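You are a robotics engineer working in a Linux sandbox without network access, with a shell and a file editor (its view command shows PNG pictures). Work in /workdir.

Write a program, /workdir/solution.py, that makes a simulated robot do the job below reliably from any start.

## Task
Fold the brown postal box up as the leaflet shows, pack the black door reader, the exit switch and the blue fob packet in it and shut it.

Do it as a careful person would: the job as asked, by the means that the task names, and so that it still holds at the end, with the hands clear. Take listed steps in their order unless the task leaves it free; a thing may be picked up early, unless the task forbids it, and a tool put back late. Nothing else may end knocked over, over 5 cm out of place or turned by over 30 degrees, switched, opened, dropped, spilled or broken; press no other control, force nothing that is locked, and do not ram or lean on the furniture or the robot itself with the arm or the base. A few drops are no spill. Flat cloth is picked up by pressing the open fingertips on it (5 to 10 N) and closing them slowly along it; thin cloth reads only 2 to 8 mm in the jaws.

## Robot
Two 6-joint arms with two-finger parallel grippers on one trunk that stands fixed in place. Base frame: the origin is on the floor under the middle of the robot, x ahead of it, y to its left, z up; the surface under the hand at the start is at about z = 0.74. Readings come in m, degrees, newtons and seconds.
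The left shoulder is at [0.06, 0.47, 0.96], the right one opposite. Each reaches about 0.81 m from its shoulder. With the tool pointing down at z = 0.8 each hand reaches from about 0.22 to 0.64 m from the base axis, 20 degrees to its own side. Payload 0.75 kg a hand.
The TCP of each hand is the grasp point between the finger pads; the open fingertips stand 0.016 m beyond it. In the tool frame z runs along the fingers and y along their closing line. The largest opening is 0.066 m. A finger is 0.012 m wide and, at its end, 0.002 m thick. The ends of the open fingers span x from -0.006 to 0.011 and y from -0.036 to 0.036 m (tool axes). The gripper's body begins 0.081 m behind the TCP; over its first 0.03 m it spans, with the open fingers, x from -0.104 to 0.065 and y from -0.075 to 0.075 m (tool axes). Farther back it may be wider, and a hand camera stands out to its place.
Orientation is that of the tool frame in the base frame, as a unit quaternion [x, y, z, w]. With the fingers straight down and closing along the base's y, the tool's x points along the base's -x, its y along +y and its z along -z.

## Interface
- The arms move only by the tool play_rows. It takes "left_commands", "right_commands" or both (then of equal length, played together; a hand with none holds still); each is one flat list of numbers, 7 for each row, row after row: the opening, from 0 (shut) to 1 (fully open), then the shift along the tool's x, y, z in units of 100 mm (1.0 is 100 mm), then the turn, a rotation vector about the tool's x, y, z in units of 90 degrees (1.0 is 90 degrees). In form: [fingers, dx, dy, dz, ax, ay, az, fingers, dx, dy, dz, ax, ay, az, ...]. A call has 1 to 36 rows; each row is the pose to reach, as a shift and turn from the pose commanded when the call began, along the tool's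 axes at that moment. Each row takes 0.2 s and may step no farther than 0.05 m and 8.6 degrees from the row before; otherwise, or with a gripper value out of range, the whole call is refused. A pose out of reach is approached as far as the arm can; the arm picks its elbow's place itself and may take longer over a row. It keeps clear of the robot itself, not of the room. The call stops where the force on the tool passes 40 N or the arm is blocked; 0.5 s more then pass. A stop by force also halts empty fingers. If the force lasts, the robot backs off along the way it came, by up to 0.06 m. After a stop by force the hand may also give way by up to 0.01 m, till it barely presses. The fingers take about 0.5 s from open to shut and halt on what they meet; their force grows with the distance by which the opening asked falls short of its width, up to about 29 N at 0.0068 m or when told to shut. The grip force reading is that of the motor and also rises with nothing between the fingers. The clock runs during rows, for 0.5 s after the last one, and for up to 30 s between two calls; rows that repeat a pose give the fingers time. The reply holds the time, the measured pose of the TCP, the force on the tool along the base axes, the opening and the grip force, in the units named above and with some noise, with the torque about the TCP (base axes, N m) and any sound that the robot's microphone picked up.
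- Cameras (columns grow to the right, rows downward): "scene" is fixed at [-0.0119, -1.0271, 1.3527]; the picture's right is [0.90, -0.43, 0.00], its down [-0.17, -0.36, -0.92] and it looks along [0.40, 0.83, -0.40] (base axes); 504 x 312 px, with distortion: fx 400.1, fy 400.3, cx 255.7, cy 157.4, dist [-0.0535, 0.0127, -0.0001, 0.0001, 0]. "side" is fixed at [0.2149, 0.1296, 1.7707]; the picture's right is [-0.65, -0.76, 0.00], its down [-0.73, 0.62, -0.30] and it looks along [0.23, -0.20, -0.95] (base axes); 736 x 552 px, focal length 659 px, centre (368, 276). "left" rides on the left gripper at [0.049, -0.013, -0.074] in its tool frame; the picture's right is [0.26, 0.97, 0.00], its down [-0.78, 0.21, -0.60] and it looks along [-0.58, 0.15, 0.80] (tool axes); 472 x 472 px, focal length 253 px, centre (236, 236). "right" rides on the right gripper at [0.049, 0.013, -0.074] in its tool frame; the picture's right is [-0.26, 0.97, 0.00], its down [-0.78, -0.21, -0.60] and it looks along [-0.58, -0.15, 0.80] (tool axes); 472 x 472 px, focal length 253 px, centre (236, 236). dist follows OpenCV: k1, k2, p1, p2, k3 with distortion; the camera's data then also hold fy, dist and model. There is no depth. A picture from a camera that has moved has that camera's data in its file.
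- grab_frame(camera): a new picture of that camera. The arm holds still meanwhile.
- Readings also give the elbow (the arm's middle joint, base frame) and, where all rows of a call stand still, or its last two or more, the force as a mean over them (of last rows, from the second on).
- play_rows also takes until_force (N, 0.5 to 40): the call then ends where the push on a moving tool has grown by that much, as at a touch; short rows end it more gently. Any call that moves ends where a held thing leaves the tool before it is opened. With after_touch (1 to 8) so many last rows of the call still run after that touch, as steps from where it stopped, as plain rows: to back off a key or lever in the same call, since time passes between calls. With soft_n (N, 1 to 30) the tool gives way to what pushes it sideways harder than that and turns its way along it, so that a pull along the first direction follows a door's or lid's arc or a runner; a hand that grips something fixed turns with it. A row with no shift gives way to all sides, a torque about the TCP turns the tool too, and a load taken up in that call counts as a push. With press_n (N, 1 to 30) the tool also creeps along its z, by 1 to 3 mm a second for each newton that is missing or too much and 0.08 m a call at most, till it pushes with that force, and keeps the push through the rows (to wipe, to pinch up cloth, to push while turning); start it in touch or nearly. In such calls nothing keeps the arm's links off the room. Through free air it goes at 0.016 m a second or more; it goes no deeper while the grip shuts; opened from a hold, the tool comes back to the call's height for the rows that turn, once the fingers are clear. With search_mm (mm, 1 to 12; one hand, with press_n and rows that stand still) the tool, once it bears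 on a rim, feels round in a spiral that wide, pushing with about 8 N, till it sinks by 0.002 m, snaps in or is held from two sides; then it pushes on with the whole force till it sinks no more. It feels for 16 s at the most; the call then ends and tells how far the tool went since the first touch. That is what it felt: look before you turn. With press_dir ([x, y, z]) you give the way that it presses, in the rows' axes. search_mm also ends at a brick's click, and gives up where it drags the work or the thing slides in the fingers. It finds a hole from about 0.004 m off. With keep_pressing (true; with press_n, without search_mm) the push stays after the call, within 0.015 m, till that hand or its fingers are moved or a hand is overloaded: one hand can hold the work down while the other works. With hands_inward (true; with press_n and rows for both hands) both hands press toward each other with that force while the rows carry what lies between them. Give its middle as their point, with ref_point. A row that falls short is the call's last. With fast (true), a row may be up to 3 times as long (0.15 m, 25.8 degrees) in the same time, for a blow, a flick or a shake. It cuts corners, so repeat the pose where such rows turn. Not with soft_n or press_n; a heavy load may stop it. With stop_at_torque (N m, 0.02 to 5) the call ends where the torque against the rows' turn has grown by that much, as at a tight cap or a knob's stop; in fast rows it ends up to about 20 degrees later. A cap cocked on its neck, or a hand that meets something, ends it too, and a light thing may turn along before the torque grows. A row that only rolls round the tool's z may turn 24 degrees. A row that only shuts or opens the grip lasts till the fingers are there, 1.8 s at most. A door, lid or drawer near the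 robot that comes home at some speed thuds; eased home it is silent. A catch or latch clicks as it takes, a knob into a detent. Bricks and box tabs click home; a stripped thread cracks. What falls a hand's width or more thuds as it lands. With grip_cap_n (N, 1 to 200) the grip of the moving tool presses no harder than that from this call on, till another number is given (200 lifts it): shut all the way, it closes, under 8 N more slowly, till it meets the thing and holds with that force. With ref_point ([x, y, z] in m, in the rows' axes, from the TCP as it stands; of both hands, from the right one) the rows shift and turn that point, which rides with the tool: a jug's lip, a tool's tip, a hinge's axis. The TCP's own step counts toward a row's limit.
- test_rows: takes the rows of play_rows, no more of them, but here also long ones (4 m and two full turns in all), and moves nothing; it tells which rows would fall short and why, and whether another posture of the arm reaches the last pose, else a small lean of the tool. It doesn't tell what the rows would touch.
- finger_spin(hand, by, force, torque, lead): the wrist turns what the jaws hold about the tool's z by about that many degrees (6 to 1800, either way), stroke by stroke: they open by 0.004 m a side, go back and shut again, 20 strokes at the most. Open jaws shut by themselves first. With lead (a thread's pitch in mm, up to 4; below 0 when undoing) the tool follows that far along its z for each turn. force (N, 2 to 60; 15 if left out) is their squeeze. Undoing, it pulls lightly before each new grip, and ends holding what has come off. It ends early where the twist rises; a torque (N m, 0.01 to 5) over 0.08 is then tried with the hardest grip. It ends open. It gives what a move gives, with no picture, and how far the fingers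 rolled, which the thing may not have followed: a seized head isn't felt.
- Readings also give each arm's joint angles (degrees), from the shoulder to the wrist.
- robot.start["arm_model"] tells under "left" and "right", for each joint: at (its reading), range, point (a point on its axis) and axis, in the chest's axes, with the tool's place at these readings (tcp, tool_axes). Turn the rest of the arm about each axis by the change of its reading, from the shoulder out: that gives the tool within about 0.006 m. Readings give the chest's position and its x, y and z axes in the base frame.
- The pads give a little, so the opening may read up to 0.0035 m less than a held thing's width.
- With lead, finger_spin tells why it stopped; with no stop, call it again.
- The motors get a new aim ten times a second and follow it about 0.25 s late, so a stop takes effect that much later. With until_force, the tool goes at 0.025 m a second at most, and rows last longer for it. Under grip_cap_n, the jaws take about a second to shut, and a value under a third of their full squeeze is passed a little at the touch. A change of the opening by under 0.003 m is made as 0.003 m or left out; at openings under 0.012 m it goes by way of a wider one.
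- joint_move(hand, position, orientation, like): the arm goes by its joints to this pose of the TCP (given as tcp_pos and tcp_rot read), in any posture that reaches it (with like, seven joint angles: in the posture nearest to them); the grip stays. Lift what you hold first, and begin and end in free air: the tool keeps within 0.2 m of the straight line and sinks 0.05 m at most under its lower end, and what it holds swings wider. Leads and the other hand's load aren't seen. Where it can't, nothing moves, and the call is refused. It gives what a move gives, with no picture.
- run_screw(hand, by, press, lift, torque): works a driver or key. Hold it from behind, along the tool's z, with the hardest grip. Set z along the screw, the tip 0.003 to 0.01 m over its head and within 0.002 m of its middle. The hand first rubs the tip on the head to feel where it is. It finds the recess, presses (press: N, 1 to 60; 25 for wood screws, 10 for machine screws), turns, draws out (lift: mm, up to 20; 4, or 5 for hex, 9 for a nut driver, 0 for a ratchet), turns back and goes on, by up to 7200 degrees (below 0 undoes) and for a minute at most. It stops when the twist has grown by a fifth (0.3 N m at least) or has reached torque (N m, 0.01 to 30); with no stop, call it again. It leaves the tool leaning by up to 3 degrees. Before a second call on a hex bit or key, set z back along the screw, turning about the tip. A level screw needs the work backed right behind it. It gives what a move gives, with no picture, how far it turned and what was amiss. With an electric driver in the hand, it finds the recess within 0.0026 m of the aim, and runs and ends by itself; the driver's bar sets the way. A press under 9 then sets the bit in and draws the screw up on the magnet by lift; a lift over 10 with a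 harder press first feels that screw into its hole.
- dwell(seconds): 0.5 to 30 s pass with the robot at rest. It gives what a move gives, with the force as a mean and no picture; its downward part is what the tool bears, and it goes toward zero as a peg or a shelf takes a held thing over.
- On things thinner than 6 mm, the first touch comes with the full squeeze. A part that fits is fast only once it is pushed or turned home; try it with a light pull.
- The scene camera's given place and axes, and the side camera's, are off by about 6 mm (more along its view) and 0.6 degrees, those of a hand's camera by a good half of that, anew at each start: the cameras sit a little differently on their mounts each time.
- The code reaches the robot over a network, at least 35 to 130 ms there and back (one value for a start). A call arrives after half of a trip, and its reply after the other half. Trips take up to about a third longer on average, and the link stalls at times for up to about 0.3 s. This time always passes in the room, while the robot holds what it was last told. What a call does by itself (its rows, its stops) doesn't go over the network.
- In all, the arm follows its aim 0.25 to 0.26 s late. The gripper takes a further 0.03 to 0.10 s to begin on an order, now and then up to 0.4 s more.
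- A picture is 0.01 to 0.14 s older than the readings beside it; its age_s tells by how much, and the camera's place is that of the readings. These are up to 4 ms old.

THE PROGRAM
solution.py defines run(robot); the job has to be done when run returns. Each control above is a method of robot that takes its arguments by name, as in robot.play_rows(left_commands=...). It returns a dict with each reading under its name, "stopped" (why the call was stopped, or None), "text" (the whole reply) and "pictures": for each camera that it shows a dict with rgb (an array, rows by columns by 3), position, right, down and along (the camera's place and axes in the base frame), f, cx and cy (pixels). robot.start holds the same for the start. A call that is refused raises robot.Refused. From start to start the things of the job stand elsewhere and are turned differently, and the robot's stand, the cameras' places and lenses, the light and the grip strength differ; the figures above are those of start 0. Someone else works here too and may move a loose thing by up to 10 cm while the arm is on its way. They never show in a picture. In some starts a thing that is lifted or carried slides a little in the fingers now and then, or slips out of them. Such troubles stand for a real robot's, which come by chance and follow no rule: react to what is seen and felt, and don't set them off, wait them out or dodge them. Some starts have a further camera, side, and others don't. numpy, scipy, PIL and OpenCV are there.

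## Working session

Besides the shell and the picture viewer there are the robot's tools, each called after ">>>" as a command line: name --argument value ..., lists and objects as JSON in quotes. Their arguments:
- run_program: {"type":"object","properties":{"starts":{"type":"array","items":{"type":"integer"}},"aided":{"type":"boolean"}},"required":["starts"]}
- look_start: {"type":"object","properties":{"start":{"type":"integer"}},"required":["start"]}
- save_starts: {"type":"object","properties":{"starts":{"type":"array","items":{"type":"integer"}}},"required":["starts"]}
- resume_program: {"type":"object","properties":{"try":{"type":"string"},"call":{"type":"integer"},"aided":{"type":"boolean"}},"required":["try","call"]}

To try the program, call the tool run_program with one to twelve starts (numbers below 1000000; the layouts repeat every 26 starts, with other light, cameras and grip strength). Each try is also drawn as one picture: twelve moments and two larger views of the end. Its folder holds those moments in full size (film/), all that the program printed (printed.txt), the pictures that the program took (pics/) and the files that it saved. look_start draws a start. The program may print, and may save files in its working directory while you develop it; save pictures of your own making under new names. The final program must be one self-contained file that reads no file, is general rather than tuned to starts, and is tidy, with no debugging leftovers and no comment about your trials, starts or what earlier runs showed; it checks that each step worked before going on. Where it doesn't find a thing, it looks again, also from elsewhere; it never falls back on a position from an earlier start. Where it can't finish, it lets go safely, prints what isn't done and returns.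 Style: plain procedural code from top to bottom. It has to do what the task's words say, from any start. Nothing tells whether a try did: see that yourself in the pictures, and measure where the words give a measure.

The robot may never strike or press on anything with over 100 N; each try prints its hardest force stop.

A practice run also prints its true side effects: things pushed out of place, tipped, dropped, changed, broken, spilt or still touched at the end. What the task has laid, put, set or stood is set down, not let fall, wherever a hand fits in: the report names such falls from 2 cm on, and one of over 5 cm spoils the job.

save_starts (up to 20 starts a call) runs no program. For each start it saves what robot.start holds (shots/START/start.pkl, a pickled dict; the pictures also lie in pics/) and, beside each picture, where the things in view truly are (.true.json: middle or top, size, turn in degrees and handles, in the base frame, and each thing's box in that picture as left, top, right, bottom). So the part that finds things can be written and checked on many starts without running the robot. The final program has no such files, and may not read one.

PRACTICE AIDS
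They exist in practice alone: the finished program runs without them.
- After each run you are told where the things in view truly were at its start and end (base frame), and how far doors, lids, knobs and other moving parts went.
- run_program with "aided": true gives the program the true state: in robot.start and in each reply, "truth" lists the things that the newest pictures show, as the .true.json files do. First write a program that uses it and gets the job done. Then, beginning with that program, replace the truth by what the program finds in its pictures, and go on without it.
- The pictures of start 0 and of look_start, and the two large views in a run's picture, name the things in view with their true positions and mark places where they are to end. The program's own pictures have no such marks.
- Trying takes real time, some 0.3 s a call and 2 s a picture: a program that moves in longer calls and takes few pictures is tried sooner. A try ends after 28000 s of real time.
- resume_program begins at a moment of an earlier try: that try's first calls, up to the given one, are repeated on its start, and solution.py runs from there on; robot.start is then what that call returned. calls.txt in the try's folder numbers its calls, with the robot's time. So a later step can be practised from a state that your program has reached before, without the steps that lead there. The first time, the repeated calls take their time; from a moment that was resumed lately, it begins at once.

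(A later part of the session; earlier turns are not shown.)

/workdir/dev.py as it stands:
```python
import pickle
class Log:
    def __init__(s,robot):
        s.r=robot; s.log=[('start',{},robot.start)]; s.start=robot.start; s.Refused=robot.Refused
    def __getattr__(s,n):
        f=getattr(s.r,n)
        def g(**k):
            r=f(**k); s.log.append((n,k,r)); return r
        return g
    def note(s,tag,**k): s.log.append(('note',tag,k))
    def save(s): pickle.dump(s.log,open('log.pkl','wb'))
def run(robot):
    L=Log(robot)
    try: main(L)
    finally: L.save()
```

```bash
cd /workdir && cat src/a_base.py src/b_arm.py src/c_move.py
```

```text
import re
from types import SimpleNamespace

import cv2
import numpy as np
from scipy.spatial.transform import Rotation

HANDS = ('left', 'right')
JOINTS = [0, 1, 3, 4, 5, 6]
DOWN = np.diag([-1.0, 1.0, -1.0])
MM = 0.001
TABLE = 0.74
CARD = 3 * MM
JAWS = 0.066

job = SimpleNamespace(carrying=False)
arms = {}


class Trouble(Exception):
    """A step of the job could not be done."""


# ---------------------------------------------------------------- geometry

def turn(vector):
    return cv2.Rodrigues(np.array(vector, float))[0]


def rotvec(R):
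    return Rotation.from_matrix(R).as_rotvec()


def rot(axis, degrees):
    return turn(np.eye(3)['xyz'.index(axis)] * np.radians(degrees))


def frame(p=(0, 0, 0), R=np.eye(3)):
    T = np.eye(4)
    T[:3, :3], T[:3, 3] = R, p
    return T


def inv(T):
    return frame(-T[:3, :3].T @ T[:3, 3], T[:3, :3].T)


def apply(T, points):
    return np.asarray(points, float) @ T[:3, :3].T + T[:3, 3]


def nudge(twist):
    return frame(twist[:3], turn(twist[3:]))


def twist_of(T):
    return np.r_[T[:3, 3], rotvec(T[:3, :3])]


def hinge(point, axis, radians):
    R = turn(np.asarray(axis, float) * radians)
    return frame(point - R @ point, R)


def blend(A, B, share):
    R = A[:3, :3] @ turn(share * rotvec(A[:3, :3].T @ B[:3, :3]))
    return frame(A[:3, 3] + share * (B[:3, 3] - A[:3, 3]), R)


def unit(v):
    v = np.asarray(v, float)
    return v / np.linalg.norm(v, axis=-1, keepdims=True)


def squared_up(R):
    u, _, v = np.linalg.svd(R)
    return u @ v


def cross(a, b):
    return a[..., [1, 2, 0]] * b[..., [2, 0, 1]] - a[..., [2, 0, 1]] * b[..., [1, 2, 0]]


# ---------------------------------------------------------------- arms

def set_up_arms(start):
    for hand in HANDS:
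        model, chest = start['arm_model'][hand], np.array(start['chest position'])
        arms[hand] = SimpleNamespace(
            at=np.radians(model['at'])[JOINTS], limits=np.radians(model['range'])[JOINTS],
            points=np.array(model['point'])[JOINTS] + chest, axes=unit(np.array(model['axis'])[JOINTS]),
            tool=frame(model['tcp'] + chest, squared_up(np.transpose(model['tool_axes']))),
            offsets=np.zeros(6), mount=np.zeros(6), grip=start[hand + '_grip_width'] / JAWS, bias=np.zeros(6),
            astray=False)
    take_readings(start)
    for arm in arms.values():
        aim_at_reading(arm)


def forward(arm, q):
    """Tool pose and Jacobian at these joint angles."""
    T, points, axes = np.eye(4), np.empty((6, 3)), np.empty((6, 3))
    for j in range(6):
        points[j], axes[j] = apply(T, arm.points[j]), T[:3, :3] @ arm.axes[j]
        T = T @ hinge(arm.points[j], arm.axes[j], q[j] - arm.at[j])
    T = T @ arm.tool
    return T, np.vstack([cross(axes, T[:3, 3] - points).T, axes.T])


def solve(arm, T, q):
    """Joint angles near q that give the pose T, and the error that is left."""
    for _ in range(25):
        reached, J = forward(arm, q)
        error = np.r_[T[:3, 3] - reached[:3, 3], rotvec(T[:3, :3] @ reached[:3, :3].T)]
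        if np.abs(error).max() < 2e-5:
            break
        step = np.linalg.solve(J.T @ J + 1e-6 * np.eye(6), J.T @ error)
        q = q + step * min(1, 0.4 / np.abs(step).max())
    return q, np.abs(error).max()


def take_readings(reply):
    job.reply = reply
    for hand, arm in arms.items():
        arm.read = frame(reply[hand + '_tcp_pos'], Rotation.from_quat(reply[hand + '_tcp_rot']).as_matrix())
        arm.q = np.radians(reply[hand + '_joint angles'])[JOINTS]
        reached, J = forward(arm, arm.q)
        arm.q[:3] += np.linalg.solve(J[:3, :3], arm.read[:3, 3] - reached[:3, 3])
        arm.pose = forward(arm, arm.q + arm.offsets)[0]
        arm.width = reply[hand + '_grip_width']
        arm.force = np.array(reply[hand + '_wrist_force'])

DEADBAND = np.radians([0.33, 0.6, 0.35, 0.12, 0.12, 0.12])
STIFFNESS = np.array([62.0, 180.0, 220.0, 60.0, 100.0, 15.0])


def command_for(arm, q, push):
    """The joint command that brings a soft joint with friction to q while the tool pushes with a force."""
    moving = np.abs(q - arm.turned_at) > np.radians(0.08)
    arm.heading = np.where(moving, np.sign(q - arm.turned_at), arm.heading)
    arm.turned_at = np.where(moving, q, arm.turned_at)
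    load = forward(arm, q)[1].T @ push / STIFFNESS if np.any(push) else 0
    return np.clip(q + arm.bias + DEADBAND * arm.heading + load, arm.limits[:, 0] + 0.01, arm.limits[:, 1] - 0.01)


def way(T=None, grip=None, push=None):
    """A waypoint: true tool pose, opening in m and the force to push with. What is left out stays."""
    return SimpleNamespace(T=T, grip=grip, push=None if push is None else np.r_[push, 0, 0, 0][:6])


def plan_rows(paths, step):
    rows = {hand: [] for hand in paths}
    for i in range(max(len(path) for path in paths.values())):
        legs, count = {}, 1
        for hand, path in paths.items():
            arm, goal = arms[hand], path[min(i, len(path) - 1)]
            legs[hand] = [(arm.aim, arm.aim if goal.T is None else goal.T),
                          (arm.grip, arm.grip if goal.grip is None else goal.grip / JAWS),
                          (arm.push, arm.push if goal.push is None else np.array(goal.push, float))]
            change = twist_of(inv(arm.aim) @ legs[hand][0][1])
            count = max(count, np.linalg.norm(change[:3]) / step,
                        np.degrees(np.linalg.norm(change[3:])) / min(6, step * 600),
                        np.linalg.norm(arm.push - legs[hand][2][1]) / 3)
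        count = int(np.ceil(count - 1e-6))
        for hand, (poses, grips, pushes) in legs.items():
            arm = arms[hand]
            for share in np.arange(1, count + 1) / count:
                arm.aim = blend(*poses, share)
                arm.grip = grips[0] + share * (grips[1] - grips[0])
                arm.push = pushes[0] + share * (pushes[1] - pushes[0])
                q, error = solve(arm, arm.aim, arm.aim_q + arm.offsets)
                if error > 1e-3:
                    raise Trouble(f'the {hand} hand cannot reach {arm.aim[:3, 3].round(3)}')
                arm.aim_q = q - arm.offsets
                rows[hand].append((forward(arm, command_for(arm, arm.aim_q, arm.push))[0], arm.grip))
    return rows


def send(rows, **options):
    """Plays rows of (commanded pose, opening), split so that they keep within the limits of a call."""
    fine = {hand: [] for hand in rows}
    last = {hand: arms[hand].sent for hand in rows}
    for i in range(len(next(iter(rows.values())))):
        changes = [twist_of(inv(last[hand]) @ rows[hand][i][0]) for hand in rows]
        count = 1 + int(max(max(np.linalg.norm(c[:3]) / 0.045, np.linalg.norm(c[3:]) / 0.135) for c in changes))
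        for hand in rows:
            T, grip = rows[hand][i]
            fine[hand] += [(blend(last[hand], T, (k + 1) / count), grip) for k in range(count)]
            last[hand] = T
    while next(iter(fine.values())):
        count = min(36, len(next(iter(fine.values()))))
        for hand in fine:
            turns = [np.linalg.norm(twist_of(inv(arms[hand].sent) @ T)[3:]) for T, _ in fine[hand][:count]]
            count = next((k for k, angle in enumerate(turns) if angle > 2), count)
        commands = {}
        for hand in fine:
            flat, back = [], inv(arms[hand].sent)
            for T, grip in fine[hand][:count]:
                change = twist_of(back @ T)
                flat += [np.clip(grip, 0, 1), *change[:3] * 10, *change[3:] / (np.pi / 2)]
            commands[hand + '_commands'] = [float(v) for v in flat]
            arms[hand].sent = T
        take_readings(job.robot.play_rows(**commands, **options))
        for hand, arm in arms.items():
            arm.astray |= f'{hand} hand out of reach' in job.reply['text']
        stop = job.reply['stopped'] or ''
        if 'left the tool' in stop and not job.carrying:
            row = int(re.search(r'row (\d+)', stop)[1])
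            return carry_on({hand: steps[min(row, len(steps) - 1):] for hand, steps in fine.items()}, options)
        if stop:
            reply = job.reply
            for hand in fine:
                aim_at_reading(arms[hand])
            if any(np.any(arm.push) for arm in arms.values()):
                carry_on({hand: [(arms[hand].sent, arms[hand].grip)] for hand in fine}, {})
            job.reply = reply
            return
        fine = {hand: steps[count:] for hand, steps in fine.items()}


def carry_on(rows, options):
    """A stop sets both arms' commands to where they stand. This goes on, and gives the idle arm its push back."""
    count = len(next(iter(rows.values())))
    rows = {hand: rows.get(hand, [(arm.sent, arm.grip)] * count) for hand, arm in arms.items()}
    for arm in arms.values():
        arm.sent = arm.read
    send(rows, **options)


def aim_at_reading(arm):
    arm.sent, arm.aim, arm.aim_q, arm.turned_at = arm.read, arm.pose, arm.q.copy(), arm.q.copy()
    arm.heading, arm.push = np.zeros(6), np.zeros(6)


def reset_command(hand):
    """In free air: sets the arm's command anew, after the robot has cut one short."""
    arm, T = arms[hand], arms[hand].read
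    take_readings(job.robot.joint_move(hand=hand, position=T[:3, 3].tolist(), like=job.reply[hand + '_joint angles'],
                                       orientation=Rotation.from_matrix(T[:3, :3]).as_quat().tolist()))
    aim_at_reading(arm)
    arm.sent, arm.astray, arm.bias = T, False, np.zeros(6)


def move(step=0.03, rest=0, options=None, **paths):
    """Moves one hand or both through their waypoints, in step."""
    paths = {hand: path if isinstance(path, list) else [path] for hand, path in paths.items()}
    rows = plan_rows(paths, step)
    send({hand: steps + steps[-1:] * rest for hand, steps in rows.items()}, **(options or {}))


def miss(hand):
    arm = arms[hand]
    return np.r_[arm.aim[:3, 3] - arm.pose[:3, 3], rotvec(arm.aim[:3, :3] @ arm.pose[:3, :3].T)]


def learn(hand, gain=0.7, free=()):
    """Takes the hand's miss into its joint bias, except along the directions left free."""
    arm, error = arms[hand], miss(hand)
    for direction in free:
        error[:3] -= unit(direction) * (error[:3] @ unit(direction))
    J = forward(arm, arm.q + arm.offsets)[1]
    change = np.linalg.solve(J.T @ J + 1e-5 * np.eye(6), J.T @ error)
    arm.bias = np.clip(arm.bias + gain * change, -0.1, 0.1)
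    arm.heading = np.where(np.abs(change) > np.radians(0.1), np.sign(change), arm.heading)
    return np.linalg.norm(error[:3]) + 0.03 * np.linalg.norm(error[3:])


def settle(*hands, within=1.3 * MM, tries=4, free=()):
    """Corrects the command until the hands stand where they are meant to."""
    for _ in range(tries):
        off = []
        for hand in hands:
            arm = arms[hand]
            before = arm.bias, arm.heading
            if learn(hand, free=free) > within:
                off.append(hand)
            else:
                arm.bias, arm.heading = before
        if not off:
            return True
        move(**{hand: way() for hand in off})
    return False
```

```bash
cd /workdir && cat src/d_see.py src/e_box.py
```

```text
# ---------------------------------------------------------------- pictures

TABLE_GREEN = np.array([0.79, 1.0, 0.8], np.float32)


def shot_of(picture, hand=None):
    """A picture, white-balanced on the table and NaN on the hands, with what tells where its camera truly was."""
    rgb = picture['rgb'].astype(np.float32)
    red, green, blue = rgb[::3, ::3].reshape(-1, 3).T
    table = (green > 1.1 * red) & (green > 1.05 * blue) & (green > 70)
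    gain = TABLE_GREEN / np.median([red[table], green[table], blue[table]], 1) if table.sum() > 200 else 1 / 140
    axes = squared_up(np.transpose([picture['right'], picture['down'], picture['along']]))
    rgb = cv2.GaussianBlur(rgb * gain, (0, 0), 0.7)
    shot = SimpleNamespace(rgb=rgb, light=rgb.max(2), hand=hand, f=picture['f'],
                           centre=np.array([picture['cx'], picture['cy']]), given=frame(picture['position'], axes))
    if hand:
        arm = arms[hand]
        shot.q, shot.width = arm.q.copy(), arm.width
        shot.on_tool = inv(forward(arm, arm.q)[0]) @ shot.given
        back = inv(camera_of(shot))
        hands = [(back @ T, body) for name, each in arms.items() for T, body in hand_solids(each, name != hand)]
        shot.rgb[cv2.dilate(silhouette(shot, hands, 1), np.ones((13, 13))) > 0] = np.nan
    return shot


def look(camera):
    picture = job.robot.grab_frame(camera=camera)['pictures'][camera]
    return shot_of(picture, camera if camera in HANDS else None)


def camera_of(shot):
    if not shot.hand:
        return shot.given
    arm = arms[shot.hand]
    return forward(arm, shot.q + arm.offsets)[0] @ shot.on_tool @ nudge(arm.mount)


def pixels(shot, points):
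    """Pixel places of points given in the camera's axes."""
    return shot.centre + shot.f * points[..., :2] / np.maximum(points[..., 2:], 1e-3)


def sample(image, places):
    """The image's values at these pixel places; NaN outside it."""
    flat = np.clip(places - 0.5, -9, 9999).astype(np.float32).reshape(-1, 2)
    grid = np.vstack([flat, np.zeros((-len(flat) % 512 + 512, 2), np.float32)]).reshape(-1, 512, 2)
    values = cv2.remap(image, grid[..., 0], grid[..., 1], cv2.INTER_LINEAR, borderValue=np.nan)
    return values.ravel()[:len(flat)].reshape(places.shape[:-1])


def redness(shot):
    """About 0.1 on card, 0 on grey things and -0.12 on the table."""
    red, green = shot.rgb[..., 0], shot.rgb[..., 1]
    return (red - green) / (red + green + 0.1)


# ---------------------------------------------------------------- fitting solids to pictures

def solid(corners, edges, spacing=4):
    """A convex solid (mm): its corners, and points along its edges, each with a neighbour on the same edge."""
    corners, pairs = np.array(corners, float), []
    for a, b in corners[np.array(edges)]:
        length = np.linalg.norm(b - a)
        for s in np.linspace(2.5, length - 2.5, int(length / spacing) * (length > 10)):
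            pairs.append([a + (b - a) * s / length, a + (b - a) * (s + 1) / length])
    return SimpleNamespace(corners=corners * MM, points=np.array(pairs) * MM)


def slab(outline, thickness):
    n = len(outline)
    edges = [(i + k, (i + 1) % n + k) for i in range(n) for k in (0, n)] + [(i, i + n) for i in range(n)]
    return solid([(x, y, z) for z in (0, thickness) for x, y in outline], edges)


def silhouette(shot, solids, scale):
    """A mask of the (pose in the camera's axes, solid) pairs, at this scale of the picture."""
    mask = np.zeros((np.array(shot.rgb.shape[:2]) * scale).astype(int), np.float32)
    for T, body in solids:
        corners = apply(T, body.corners)
        ahead, behind = corners[corners[:, 2] > 0.02], corners[corners[:, 2] <= 0.02]
        if len(ahead):
            share = (ahead[:, None, 2:] - 0.02) / (ahead[:, None, 2:] - behind[:, 2:])
            corners = np.vstack([ahead, *(ahead[:, None] + share * (behind - ahead[:, None]))])
            hull = cv2.convexHull(((pixels(shot, corners) * scale - 0.5) * 16).astype(np.int32))
            cv2.fillConvexPoly(mask, hull, 1, shift=4)
    return mask


def edge_pixels(shot, solids):
    return pixels(shot, np.vstack([apply(T, body.points) for T, body in solids]))


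def outline_of(shot, solids, reach):
    """Which edge points lie on the silhouette's rim, with their pixel places and outward normals."""
    mask, pairs = silhouette(shot, solids, 2), edge_pixels(shot, solids)
    at, normal = pairs[:, 0], unit((pairs[:, 1] - pairs[:, 0])[:, ::-1] * [1, -1] + 1e-9)
    normal *= np.where(sample(mask, 2 * (at + 1.5 * normal)) < 0.5, 1, -1)[:, None]
    covered = [sample(mask, 2 * (at + d * normal)) for d in (-1.5, 0.9, 2 + reach / 2, 2 + reach)]
    rim = np.flatnonzero((covered[0] > 0.5) & (covered[1] < 0.5) & ~(covered[2] > 0.5) & ~(covered[3] > 0.5))
    return rim, at[rim], normal[rim]


def find_steps(image, at, normal, reach):
    """Along each normal, the offset at which the image falls most, and by how much."""
    steps = np.arange(-reach - 1.5, reach + 1.6, 0.5)
    values = sample(image, at[:, None] + steps[None, :, None] * normal[:, None])
    fall, steps = np.nan_to_num(values[:, :-4] - values[:, 4:]), steps[2:-2]
    best = 1 + np.argmax((fall * (1 - 0.3 * np.abs(steps) / reach))[:, 1:-1], 1)
    a, b, c = (fall[np.arange(len(best)), best + k] for k in (-1, 0, 1))
    offset = steps[best] + 0.5 * np.clip(0.5 * (a - c) / np.minimum(a - 2 * b + c, -1e-9), -1, 1)
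    return offset, np.where((a > 0) & (c > 0), b, 0)


def fit_edges(views, values, spread, reaches, least):
    """Moves the solids' rims onto the steps in the pictures. A view is (shot, image, solids for the values).
    Gives the values, their information matrix and the number of edge points that fit."""
    first, spread = values, np.array(spread, float)
    for reach in reaches:
        rates, offsets, scale = [], [], 0.5 + reach / 8
        for shot, image, solids_at in views:
            rim, at, normal = outline_of(shot, solids_at(values), reach)
            offset, strength = find_steps(image, at, normal, reach)
            moved = [edge_pixels(shot, solids_at(values + step))[rim, 0] for step in np.diag(spread) / 100]
            rates.append(100 * ((moved - at) * normal).sum(2).T[strength > least] / scale)
            offsets.append(offset[strength > least] / scale)
        J, offset, step = np.vstack(rates), np.concatenate(offsets), np.zeros(len(values))
        for share in (4, 2, 1.5, 1, 1, 1):
            weight = 1 / (1 + ((offset - J @ step) / share) ** 2) ** 2
            information = (J.T * weight) @ J
            step = np.linalg.solve(information + np.eye(len(values)), (J.T * weight) @ offset + (first - values) / spread)
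        values = values + step * spread
    return values, information / np.outer(spread, spread), int((weight > 0.3).sum())


def fit_area(views, values, scans):
    """Moves the solids so that they cover the most of the pictures' likeness, one value at a time.
    A scan is (which value, the changes to try, the cost of a unit of change)."""
    small = [cv2.resize(np.nan_to_num(image), None, fx=0.5, fy=0.5, interpolation=cv2.INTER_AREA) for _, image, _ in views]
    for index, changes, cost in scans:
        trials = values + np.outer(changes, np.eye(len(values))[index])
        scores = [sum((silhouette(shot, solids_at(trial), 0.5) * image).sum()
                      for (shot, _, solids_at), image in zip(views, small)) for trial in trials]
        values = trials[np.argmax(scores - cost * np.abs(changes))]
    return values


def place_scans(*steps):
    """Scans for x, y and turn, from coarse to fine steps (mm)."""
    return [(i, np.arange(-3, 4) * step * MM * (5 if i == 2 else 1), 1) for step in steps for i in range(3)]


# ---------------------------------------------------------------- the box (mm on the flat blank)
# The box's frame lies under the middle of its base, with the front wall toward +y and the lid toward -y.

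X, Y, Z = np.eye(3)


def both_halves(half):
    return half + [(-x, y) for x, y in half[::-1]]


PANELS = {  # panel: parent, middle of its crease, direction in which it reaches out, outline
    'base': (None, (0, 0), Z, both_halves([(91.5, 81.5), (91.5, -81.5)])),
    'front wall': ('base', (0, 81.5), Y, both_halves([(92.5, 129), (92.5, 81.5)])),
    'wall top': ('front wall', (0, 129), Y, both_halves([(88.5, 136), (88.5, 129)])),
    'inner wall': ('wall top', (0, 136), Y, both_halves([(35, 186), (65, 186), (67, 183), (86, 183), (88.5, 136)])),
    'back wall': ('base', (0, -81.5), -Y, both_halves([(91, -81.5), (91, -130)])),
    'lid': ('back wall', (0, -130), -Y, both_halves([(87, -130), (87, -283)])),
    'lid flap': ('lid', (0, -283), -Y, both_halves([(82, -283), (71, -322)]))}
for side, s in (('far', 1), ('near', -1)):
    for name, parent, middle, out, outline in (
            ('side', 'base', (91.5, 0), s * X, [(91.5, 78.5), (139.5, 78.5), (139.5, -78.5), (91.5, -78.5)]),
            ('front ear', side + ' side', (116.5, 78.5), Y, [(94.4, 78.5), (94.4, 138.5), (127, 138.5), (138, 118), (138, 78.5)]),
            ('back ear', side + ' side', (116.5, -78.5), -Y, [(94.4, -78.5), (94.4, -133.5), (127, -133.5), (138, -113), (138, -78.5)]),
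            ('wing', 'lid', (87, -208), s * X, [(87, -135), (98, -139), (110, -150), (120, -165), (127.5, -180), (127.5, -260.5), (87, -275)])):
        PANELS[f'{side} {name}'] = (parent, (s * middle[0], middle[1]), out, [(s * x, y) for x, y in outline])
SLABS = {panel: slab(outline, 3) for panel, (_, _, _, outline) in PANELS.items()}


def folded(angles):
    """For each panel, what takes its points from the flat blank to where these fold angles (degrees) put them."""
    poses = {None: np.eye(4)}
    for panel, (parent, middle, out, _) in PANELS.items():
        poses[panel] = poses[parent] @ hinge(np.array([*middle, 1.5]) * MM, cross(out, Z), np.radians(angles.get(panel, 0)))
    return poses


def box_solids(T, angles):
    poses = folded(angles)
    return [(T @ poses[panel], body) for panel, body in SLABS.items()]


def standing(x, y, yaw, z=TABLE):
    return frame([x, y, z], turn([0, 0, yaw]))


def place_of(T):
    return np.array([T[0, 3], T[1, 3], np.arctan2(T[1, 0], T[0, 0])])
```

```bash
cd /workdir && cat src/f_find.py src/dev.py build.sh all.py x1.py
```

```text
# ---------------------------------------------------------------- finding the hands, the box and the goods

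def finger(mirror, length):
    tips = np.array([[8.1, 0.8, 18.4], [-1.9, 0.45, 17.4]])
    ridges = np.array([[0.21, 0.42, -1], [-0.35, 0.09, -1], [0.21, 0.09, -1], [-0.35, 0.42, -1]])
    corners = np.vstack([tips, np.vstack([tips, tips]) + length * ridges])
    return solid(corners * [1, mirror, 1], [(0, 1), (0, 2), (1, 3)], 1.5)


TIPS, FINGERS = ({mirror: finger(mirror, length) for mirror in (1, -1)} for length in (25, 75))
PALM = slab(both_halves([(100, 75), (100, -75)]), -220)


def hand_solids(arm, whole):
    fingers = [(arm.pose @ frame([0, mirror * arm.width / 2, 0]), body) for mirror, body in FINGERS.items()]
    return fingers + [(arm.pose @ frame([-0.015, 0, -0.05]), PALM)] * whole


def sight_fingers(shot):
    """Where the camera sits on the tool, by the open fingertips in its picture."""
    def solids_at(mount):
        return [(inv(shot.on_tool @ nudge(mount)) @ frame([0, mirror * shot.width / 2, 0]), body) for mirror, body in TIPS.items()]

    view = shot, -np.minimum(shot.light, 1.1), solids_at
    return fit_edges([view], arms[shot.hand].mount, [0.004] * 3 + [0.007] * 3, (20, 12, 6, 3, 2), 0.15)


def sight_blank(shot, reaches):
    """Where the camera stands in the flat blank's frame."""
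    camera = inv(job.box) @ camera_of(shot)
    view = shot, redness(shot), lambda twist: box_solids(inv(camera @ nudge(twist)), {})
    twist, information, count = fit_edges([view], np.zeros(6), np.repeat([0.001, 0.004], 3) * reaches[0], reaches, 0.04)
    return camera @ nudge(twist), information, count


def root_of(information, noise):
    """Square root of an information matrix after this much more noise."""
    blurred = np.linalg.solve(np.eye(6) + information @ np.diag(np.repeat(noise, 3) ** 2), information)
    values, vectors = np.linalg.eigh((blurred + blurred.T) / 2)
    return (vectors * np.sqrt(np.maximum(values, 0))).T


def fit_arms(sights, mounts):
    """Fits the joints' zero errors, the hand cameras' mounts and the blank's place to all sights of it."""
    spread = np.tile([0.02, 0.015, 0.015, 0.04, 0.04, 0.05] + [0.003] * 3 + [0.005] * 3, 2)

    def errors(values):
        job.box = standing(*values[24:])
        for arm, part in zip(arms.values(), values[:24].reshape(2, 12)):
            arm.offsets, arm.mount = part[:6], part[6:]
        parts = [root @ twist_of(inv(job.box @ camera) @ camera_of(shot)) for shot, camera, root in sights]
        parts += [root @ (arms[hand].mount - mount) for hand, mount, root in mounts]
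        return np.concatenate([values[:24] / spread, *parts])

    values = np.concatenate([np.r_[arm.offsets, arm.mount] for arm in arms.values()] + [place_of(job.box)])
    for _ in range(3):
        error = errors(values)
        J = np.transpose([(errors(values + step) - error) / 1e-6 for step in 1e-6 * np.eye(27)])
        weight = np.r_[np.ones(24), 1 / (1 + (error[24:] / max(3, 3 * np.median(np.abs(error[24:])))) ** 2)]
        values = values - np.linalg.solve((J.T * weight) @ J + np.eye(27), (J.T * weight) @ error)
    error = errors(values)
    take_readings(job.reply)
    for arm in arms.values():
        arm.aim = forward(arm, arm.aim_q + arm.offsets)[0]
    return np.sqrt(np.mean(error[24:] ** 2))


def card_likeness(shot):
    return np.clip((redness(shot) - 0.05) / 0.03, -1, 1)


def fit_box(shots, expected, steps):
    """Fits the box's place and fold angles to pictures; panels with an expected angle are sought at any angle.
    Gives the place, the angles and whether they agree with the pictures."""
    angles = {**job.angles, **expected}
    panels = [panel for panel in angles if panel in expected or abs(angles[panel]) > 4]

    def views(image_of):
        return [(shot, image_of(shot), lambda values, back=inv(camera_of(shot)): box_solids(
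            back @ standing(*values[:3]), {**angles, **dict(zip(panels, values[3:]))})) for shot in shots]

    values, likeness = np.r_[place_of(job.box), [angles[panel] for panel in panels]], views(card_likeness)
    swings = [(3 + panels.index(panel), np.arange(-130, 41, 5), 1) for panel in expected]
    values = fit_area(likeness, values, place_scans(*steps) + swings + place_scans(2))
    spread = [0.002, 0.002, 0.015] + [1.5 if panel in expected else 0.5 for panel in panels]
    values, _, count = fit_edges(views(redness), values, spread, (6, 4, 3, 2), 0.04)
    inside = np.concatenate([image[silhouette(shot, solids_at(values), 1) > 0] for shot, image, solids_at in likeness])
    job.quality = count, (inside < 0).sum() / (1 + (inside > 0).sum())
    agrees = count > 40 and (inside < 0).sum() < 0.04 * (inside > 0).sum()
    return standing(*values[:3]), {**angles, **dict(zip(panels, values[3:]))}, agrees


GOODS = {  # length, width and height (mm), and what in a picture is high on it and low round it
    'door reader': ((90, 44, 18), lambda red, green, blue: np.clip(2 - 2.5 * np.fmax(red, green), 0, 1)),
    'exit switch': ((70, 44, 18), lambda red, green, blue: np.clip(blue / 2, 0, 1)),
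    'fob packet': ((70, 45, 17), lambda red, green, blue: np.clip(3 * (blue - red) / (blue + red + 0.1), 0, 1))}
GRID = 2 * MM


def from_above(shot, image, z):
    """The image laid on the level plane z round the foot of its camera, and the places of its cells."""
    camera = camera_of(shot)
    x, y = camera[:2, 3, None] + np.arange(-200, 201) * GRID
    cells = np.stack(np.broadcast_arrays(x[:, None], y, z), -1)
    return sample(image, pixels(shot, apply(inv(camera), cells))), cells


def find_good(shot, name, z):
    """The pose of a good that lies at about the height z in this picture, or None."""
    (length, width, height), feature = GOODS[name]
    image, button = feature(*shot.rgb.transpose(2, 0, 1)), name == 'exit switch'
    (body, cells), (green, _) = (from_above(shot, each, z + height * MM) for each in (image, np.clip(-10 * redness(shot), 0, 1)))

    def mean(flat, where, unseen):
        return cv2.filter2D(np.nan_to_num(flat, nan=unseen), -1, (where / where.sum()).astype(np.float32))

    best, patch = (0.55, None), np.mgrid[-28:29, -28:29] * GRID / MM
    for yaw in np.radians(np.arange(0, 360 if button else 180, 10)):
        u, v = np.tensordot(turn([0, 0, -yaw])[:2, :2], patch, 1)
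        out = np.maximum(np.abs(u) - length / 2, np.abs(v) - width / 2)
        score = mean(body, (-8 < out) & (out < -1), 0) - mean(body, (1 < out) & (out < (5 if button else 14)), 0.5)
        if button:
            disc = np.hypot(u - 14, v)
            score += mean(green, disc < 11, 0) - 2 * mean(green, (disc > 17) & (out < -2), 0.5) - 0.3
        if score.max() > best[0]:
            best = score.max(), np.r_[cells.reshape(-1, 3)[score.argmax(), :2], yaw, z]
    job.quality = best[0], 0
    if best[1] is None:
        return None
    shape, back = slab(both_halves([(length / 2, width / 2), (length / 2, -width / 2)]), 0.1 if button else height), inv(camera_of(shot))
    view = shot, image, lambda values: [(back @ standing(*values) @ frame([0, 0, height * MM * button]), shape)]
    values, _, count = fit_edges([view], best[1], [0.004, 0.004, 0.1, 0.004], (10, 6, 4, 2), 0.03 if button else 0.15)
    job.quality = best[0], count
    return standing(*values) if count > 20 else None


import pickle, time
np.set_printoptions(precision=1,suppress=True,linewidth=170)
class Log:
    def __init__(s,robot):
        s.r=robot; s.log=[('start',{},robot.start)]; s.start=robot.start; s.Refused=robot.Refused; s.n=globals().get('N0',0)
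    def __getattr__(s,n):
        f=getattr(s.r,n)
        def g(**k):
            r=f(**k); s.n+=1; s.log.append((n,k,r if n=='grab_frame' else {a:b for a,b in r.items() if a!='pictures'})); s.last=r; watch(r); return r
        return g
    def note(s,tag,**k): s.log.append(('note',tag,k))
    def save(s): pickle.dump(s.log,open('log.pkl','wb'))
def short(n): return n.replace('brown postal box','').strip().replace('right','near').replace('left','far').replace('lid wing','wing').replace('black ','').replace('blue ','')
def abbr(n): return ''.join(w[0] for w in n.split())
def truth(r=None): return {short(t['name']):t for t in (r or getattr(job.robot,'last',job.reply)).get('truth',[])}
OUT=[]; MUTE=set(); SEEN={}; HELP=True
def say(*a):
    OUT.append(f'[{job.robot.n}] '+' '.join(str(x) for x in a))
def watch(r):
    if r.get('stopped') and 'left the tool' not in r['stopped']: say('STOP',r['stopped'][:110])
    if r.get('heard'): say('heard',r['heard'])
    for n,t in truth(r).items():
        if n in GOODS or n in('','order board'):
            c=np.array(t['centre'])
            if n in SEEN and np.linalg.norm(c-SEEN[n])>0.025 and min(np.linalg.norm(c-a.pose[:3,3]) for a in arms.values())>0.04 and not getattr(job,'sliding',0): say('JUMP',n or 'box',(SEEN[n]*1000).round(),(c*1000).round(),t.get('yaw'),t.get('tilt'))
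            SEEN[n]=c
def snapshot(): return pickle.dumps(({k:v for k,v in vars(job).items() if k not in('robot','reply','shots')},arms))
def mark(tag):
    job.robot.note('mark',name=tag,n=job.robot.n,state=snapshot()); say('MARK',tag,'t=%d'%job.reply['clock'])
def restore(robot):
    import base64
    j,a=pickle.loads(base64.b64decode(STATE)); vars(job).update(j); arms.update(a); job.reply=robot.start
def hand_spheres(hand,w):
    S=[(3-0.07*d,s*(w*500+1+0.21*d),17-d,5+0.27*d) for s in(-1,1) for d in (4,12,22,35,50,68,84)]
    S+=[(0,42,-90,30),(0,-42,-90,30),(0,0,-100,36),(0,0,-135,33),(0,0,-170,33),(0,0,-205,36),(-82,0,-105,30),(-45,0,-115,22),(52,-13 if hand=='left' else 13,-80,19)]
    return np.array(S)*MM
def arm_spheres(hand,q,w):
    a=arms[hand]; T=np.eye(4); P=[]
    for j in range(6):
        P.append(apply(T,a.points[j])); T=T@hinge(a.points[j],a.axes[j],q[j]-a.at[j])
    S=hand_spheres(hand,w); S[:,:3]=apply(T@a.tool,S[:,:3])
    return np.vstack([S,[[*(P[2]+(P[4]-P[2])*t),0.033] for t in np.linspace(0,0.9,7)]])
def gap():
    A,B=[arm_spheres(h,arms[h].q+arms[h].offsets,arms[h].grip*JAWS) for h in HANDS]
    return round(1000*(np.linalg.norm(A[:,None,:3]-B[None,:,:3],axis=2)-A[:,None,3]-B[None,:,3]).min())
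def true_angles(r=None): return {n:t['now'] for n,t in truth(r).items() if 'now' in t and n in PANELS}
def true_box(r=None):
    P,Q=[],[]; A={**job.angles,**true_angles(r)}; F=folded(A)
    for n,t in truth(r).items():
        if n=='': P.append([0,0]); Q.append(t['centre'][:2])
        if n in('front wall','back wall','near side','far side','lid','lid flap','wall top','inner wall'):
            P.append(apply(F[n],np.array([*PANELS[n][1],1.5])*MM)[:2]); Q.append(t['pivot'][:2])
    if len(P)<3: return None
    P,Q=np.array(P,float),np.array(Q,float)
    p,q=P-P.mean(0),Q-Q.mean(0); yaw=np.arctan2((p[:,0]*q[:,1]-p[:,1]*q[:,0]).sum(),(p*q).sum())
    return standing(*(Q.mean(0)-rot('z',np.degrees(yaw))[:2,:2]@P.mean(0)),yaw)
def rp(tag,h,*N):
    if tag.split()[0] in MUTE and not job.reply['stopped']: return
    a=arms[h]; A=true_angles(); b=truth().get('')
    say('  ',tag,*[' '.join('%.1f'%v for v in fingertip(h,s))+' |' for s in(-1,1)],'F',*a.force.round().astype(int),'g',job.reply[h+'_grasp_force'],[A.get(n) for n in N] or '',*(np.round(apply(inv(job.box)@job.to_cal,b['centre'])*1000).astype(int) if b and hasattr(job,'to_cal') else ''),('gap',gap()) if gap()<15 else '','ASTRAY' if a.astray else '')
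CAL=[]
def rp_cal(hand,seen,fitted,error): CAL.append(f'{seen}/{fitted}/{error:.1f}')
def rp_packed(name,found):
    t=truth().get(name); b=true_box()
    say('packed',name,'seen',None if found is None else (place_of(inv(job.box)@found)*[1000,1000,57.3]).round(),'true',t and b is not None and (apply(inv(b),t['centre'])*1000).round(),t and (t['yaw'],t['tilt']))
_calibrate,_survey,_fit_box,_find_good,_bring_to=calibrate,survey,fit_box,find_good,bring_to
def calibrate(count):
    CAL.clear(); ok=_calibrate(count); b=true_box()
    if b is not None: job.to_cal=job.box@inv(b)
    say('cal',*CAL,place_of(job.box)*[1000,1000,57.3],'off',b is not None and (place_of(job.box)-place_of(b))*[1000,1000,57.3]); return ok
def bring_to(*a):
    job.sliding=1; _bring_to(*a); job.sliding=0
def fit_box(shots,expected,steps):
    job.robot.note('fit_box',state=snapshot(),shots=[{**vars(s),'rgb':s.rgb.astype(np.float16),'light':None} for s in shots],expected=expected,steps=steps,truth=job.robot.last.get('truth'),n=job.robot.n)
    place,angles,agrees=_fit_box(shots,expected,steps); b=true_box()
    if not hasattr(job,'to_cal') or CAL_BUSY(): return place,angles,agrees
    A=true_angles(); off=(place_of(place)-place_of(job.to_cal@b))*[1000,1000,57.3] if b is not None else np.zeros(3)
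    bad={n:v for n,v in A.items() if abs(angles[n]-v)>4}
    say('see',shots[0].hand[0],(place_of(place)*[1000,1000,57.3]).round().astype(int),'err',off,*[f'{abbr(n)}={angles[n]:.0f}'+(f'({A[n]:.0f})' if n in A else '') for n in angles if n in expected or n in bad],'q %d %.3f'%job.quality,'' if agrees else 'DISAGREES',('gap',gap()) if gap()<15 else '')
    if HELP and b is not None:
        if np.abs(off*[1,1,2.5]).max()>4 or not agrees: place,agrees=job.to_cal@b,True; say('HELPED')
        angles={**angles,**{n:v for n,v in bad.items() if abs(angles[n]-v)>7}}
    return place,angles,agrees
def CAL_BUSY():
    import sys; return sys._getframe(2).f_code.co_name!='survey'
def find_good(shot,name,z):
    job.robot.note('find_good',state=snapshot(),shot={**vars(shot),'rgb':shot.rgb.astype(np.float16),'light':None},name=name,z=z,truth=job.robot.last.get('truth'),n=job.robot.n)
    T=_find_good(shot,name,z); t=truth().get(name)
    say('good',name,None if T is None else (T[:3,3]*1000).round(),'err',t and T is not None and ((T[:3,3]-apply(job.to_cal,t['centre'])+[0,0,.009])*1000).round(),t and T is not None and round((np.degrees(place_of(T)[2])-t['yaw']+90)%180-90),'q %.2f %d'%job.quality)
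    return T
def steps_from(first,last=99):
    for i,(name,step) in list(enumerate(STEPS))[first:last+1]:
        for attempt in range(3):
            if step(): break
            say('AGAIN',name)
        else: raise Trouble(name)
        mark('s%d'%i)
def run(robot):
    L=Log(robot); job.robot=L
    try:
        if 'STATE' in globals(): restore(L)
        else: begin(L)
        main(L)
    except Exception:
        import traceback; say(traceback.format_exc()[-700:]); print('EXC')
    finally:
        L.save(); open('out.txt','w').write('\n'.join(OUT)+'\n')
#!/bin/bash
# build.sh exp.py [run_dir mark]
cd /workdir
cat src/[a-z]_*.py > solution.py
if [ -n "$2" ]; then python3 - "$2" "$3" >> solution.py <<'PY'
import pickle,sys,base64
L=pickle.load(open(sys.argv[1]+'/log.pkl','rb'))
m=[r for n,k,r in L if n=='note' and k=='mark' and r['name']==sys.argv[2]][-1]
print('STATE =',repr(base64.b64encode(m['state']).decode())); print('N0 =',m['n']); print('resume call',m['n'],file=sys.stderr)
PY
fi
cat src/dev.py $1 >> solution.py
python3 -m py_compile solution.py
def main(robot):
    MUTE.update(['press','squeeze','lifted','forked','swept','firm','tuck'])
    steps_from(0)
def main(robot):
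    roll_over(); rp('after','left','front wall','wall top','inner wall')
    pin('left', -5, 76.5, DOWN, 12, 52); rp('seat','left','front wall','wall top','inner wall')
    move(left=way(push=-20 * Z), rest=2); rp('seat','left','front wall','wall top','inner wall')
    release('left'); rp('off','left','front wall','wall top','inner wall')
```

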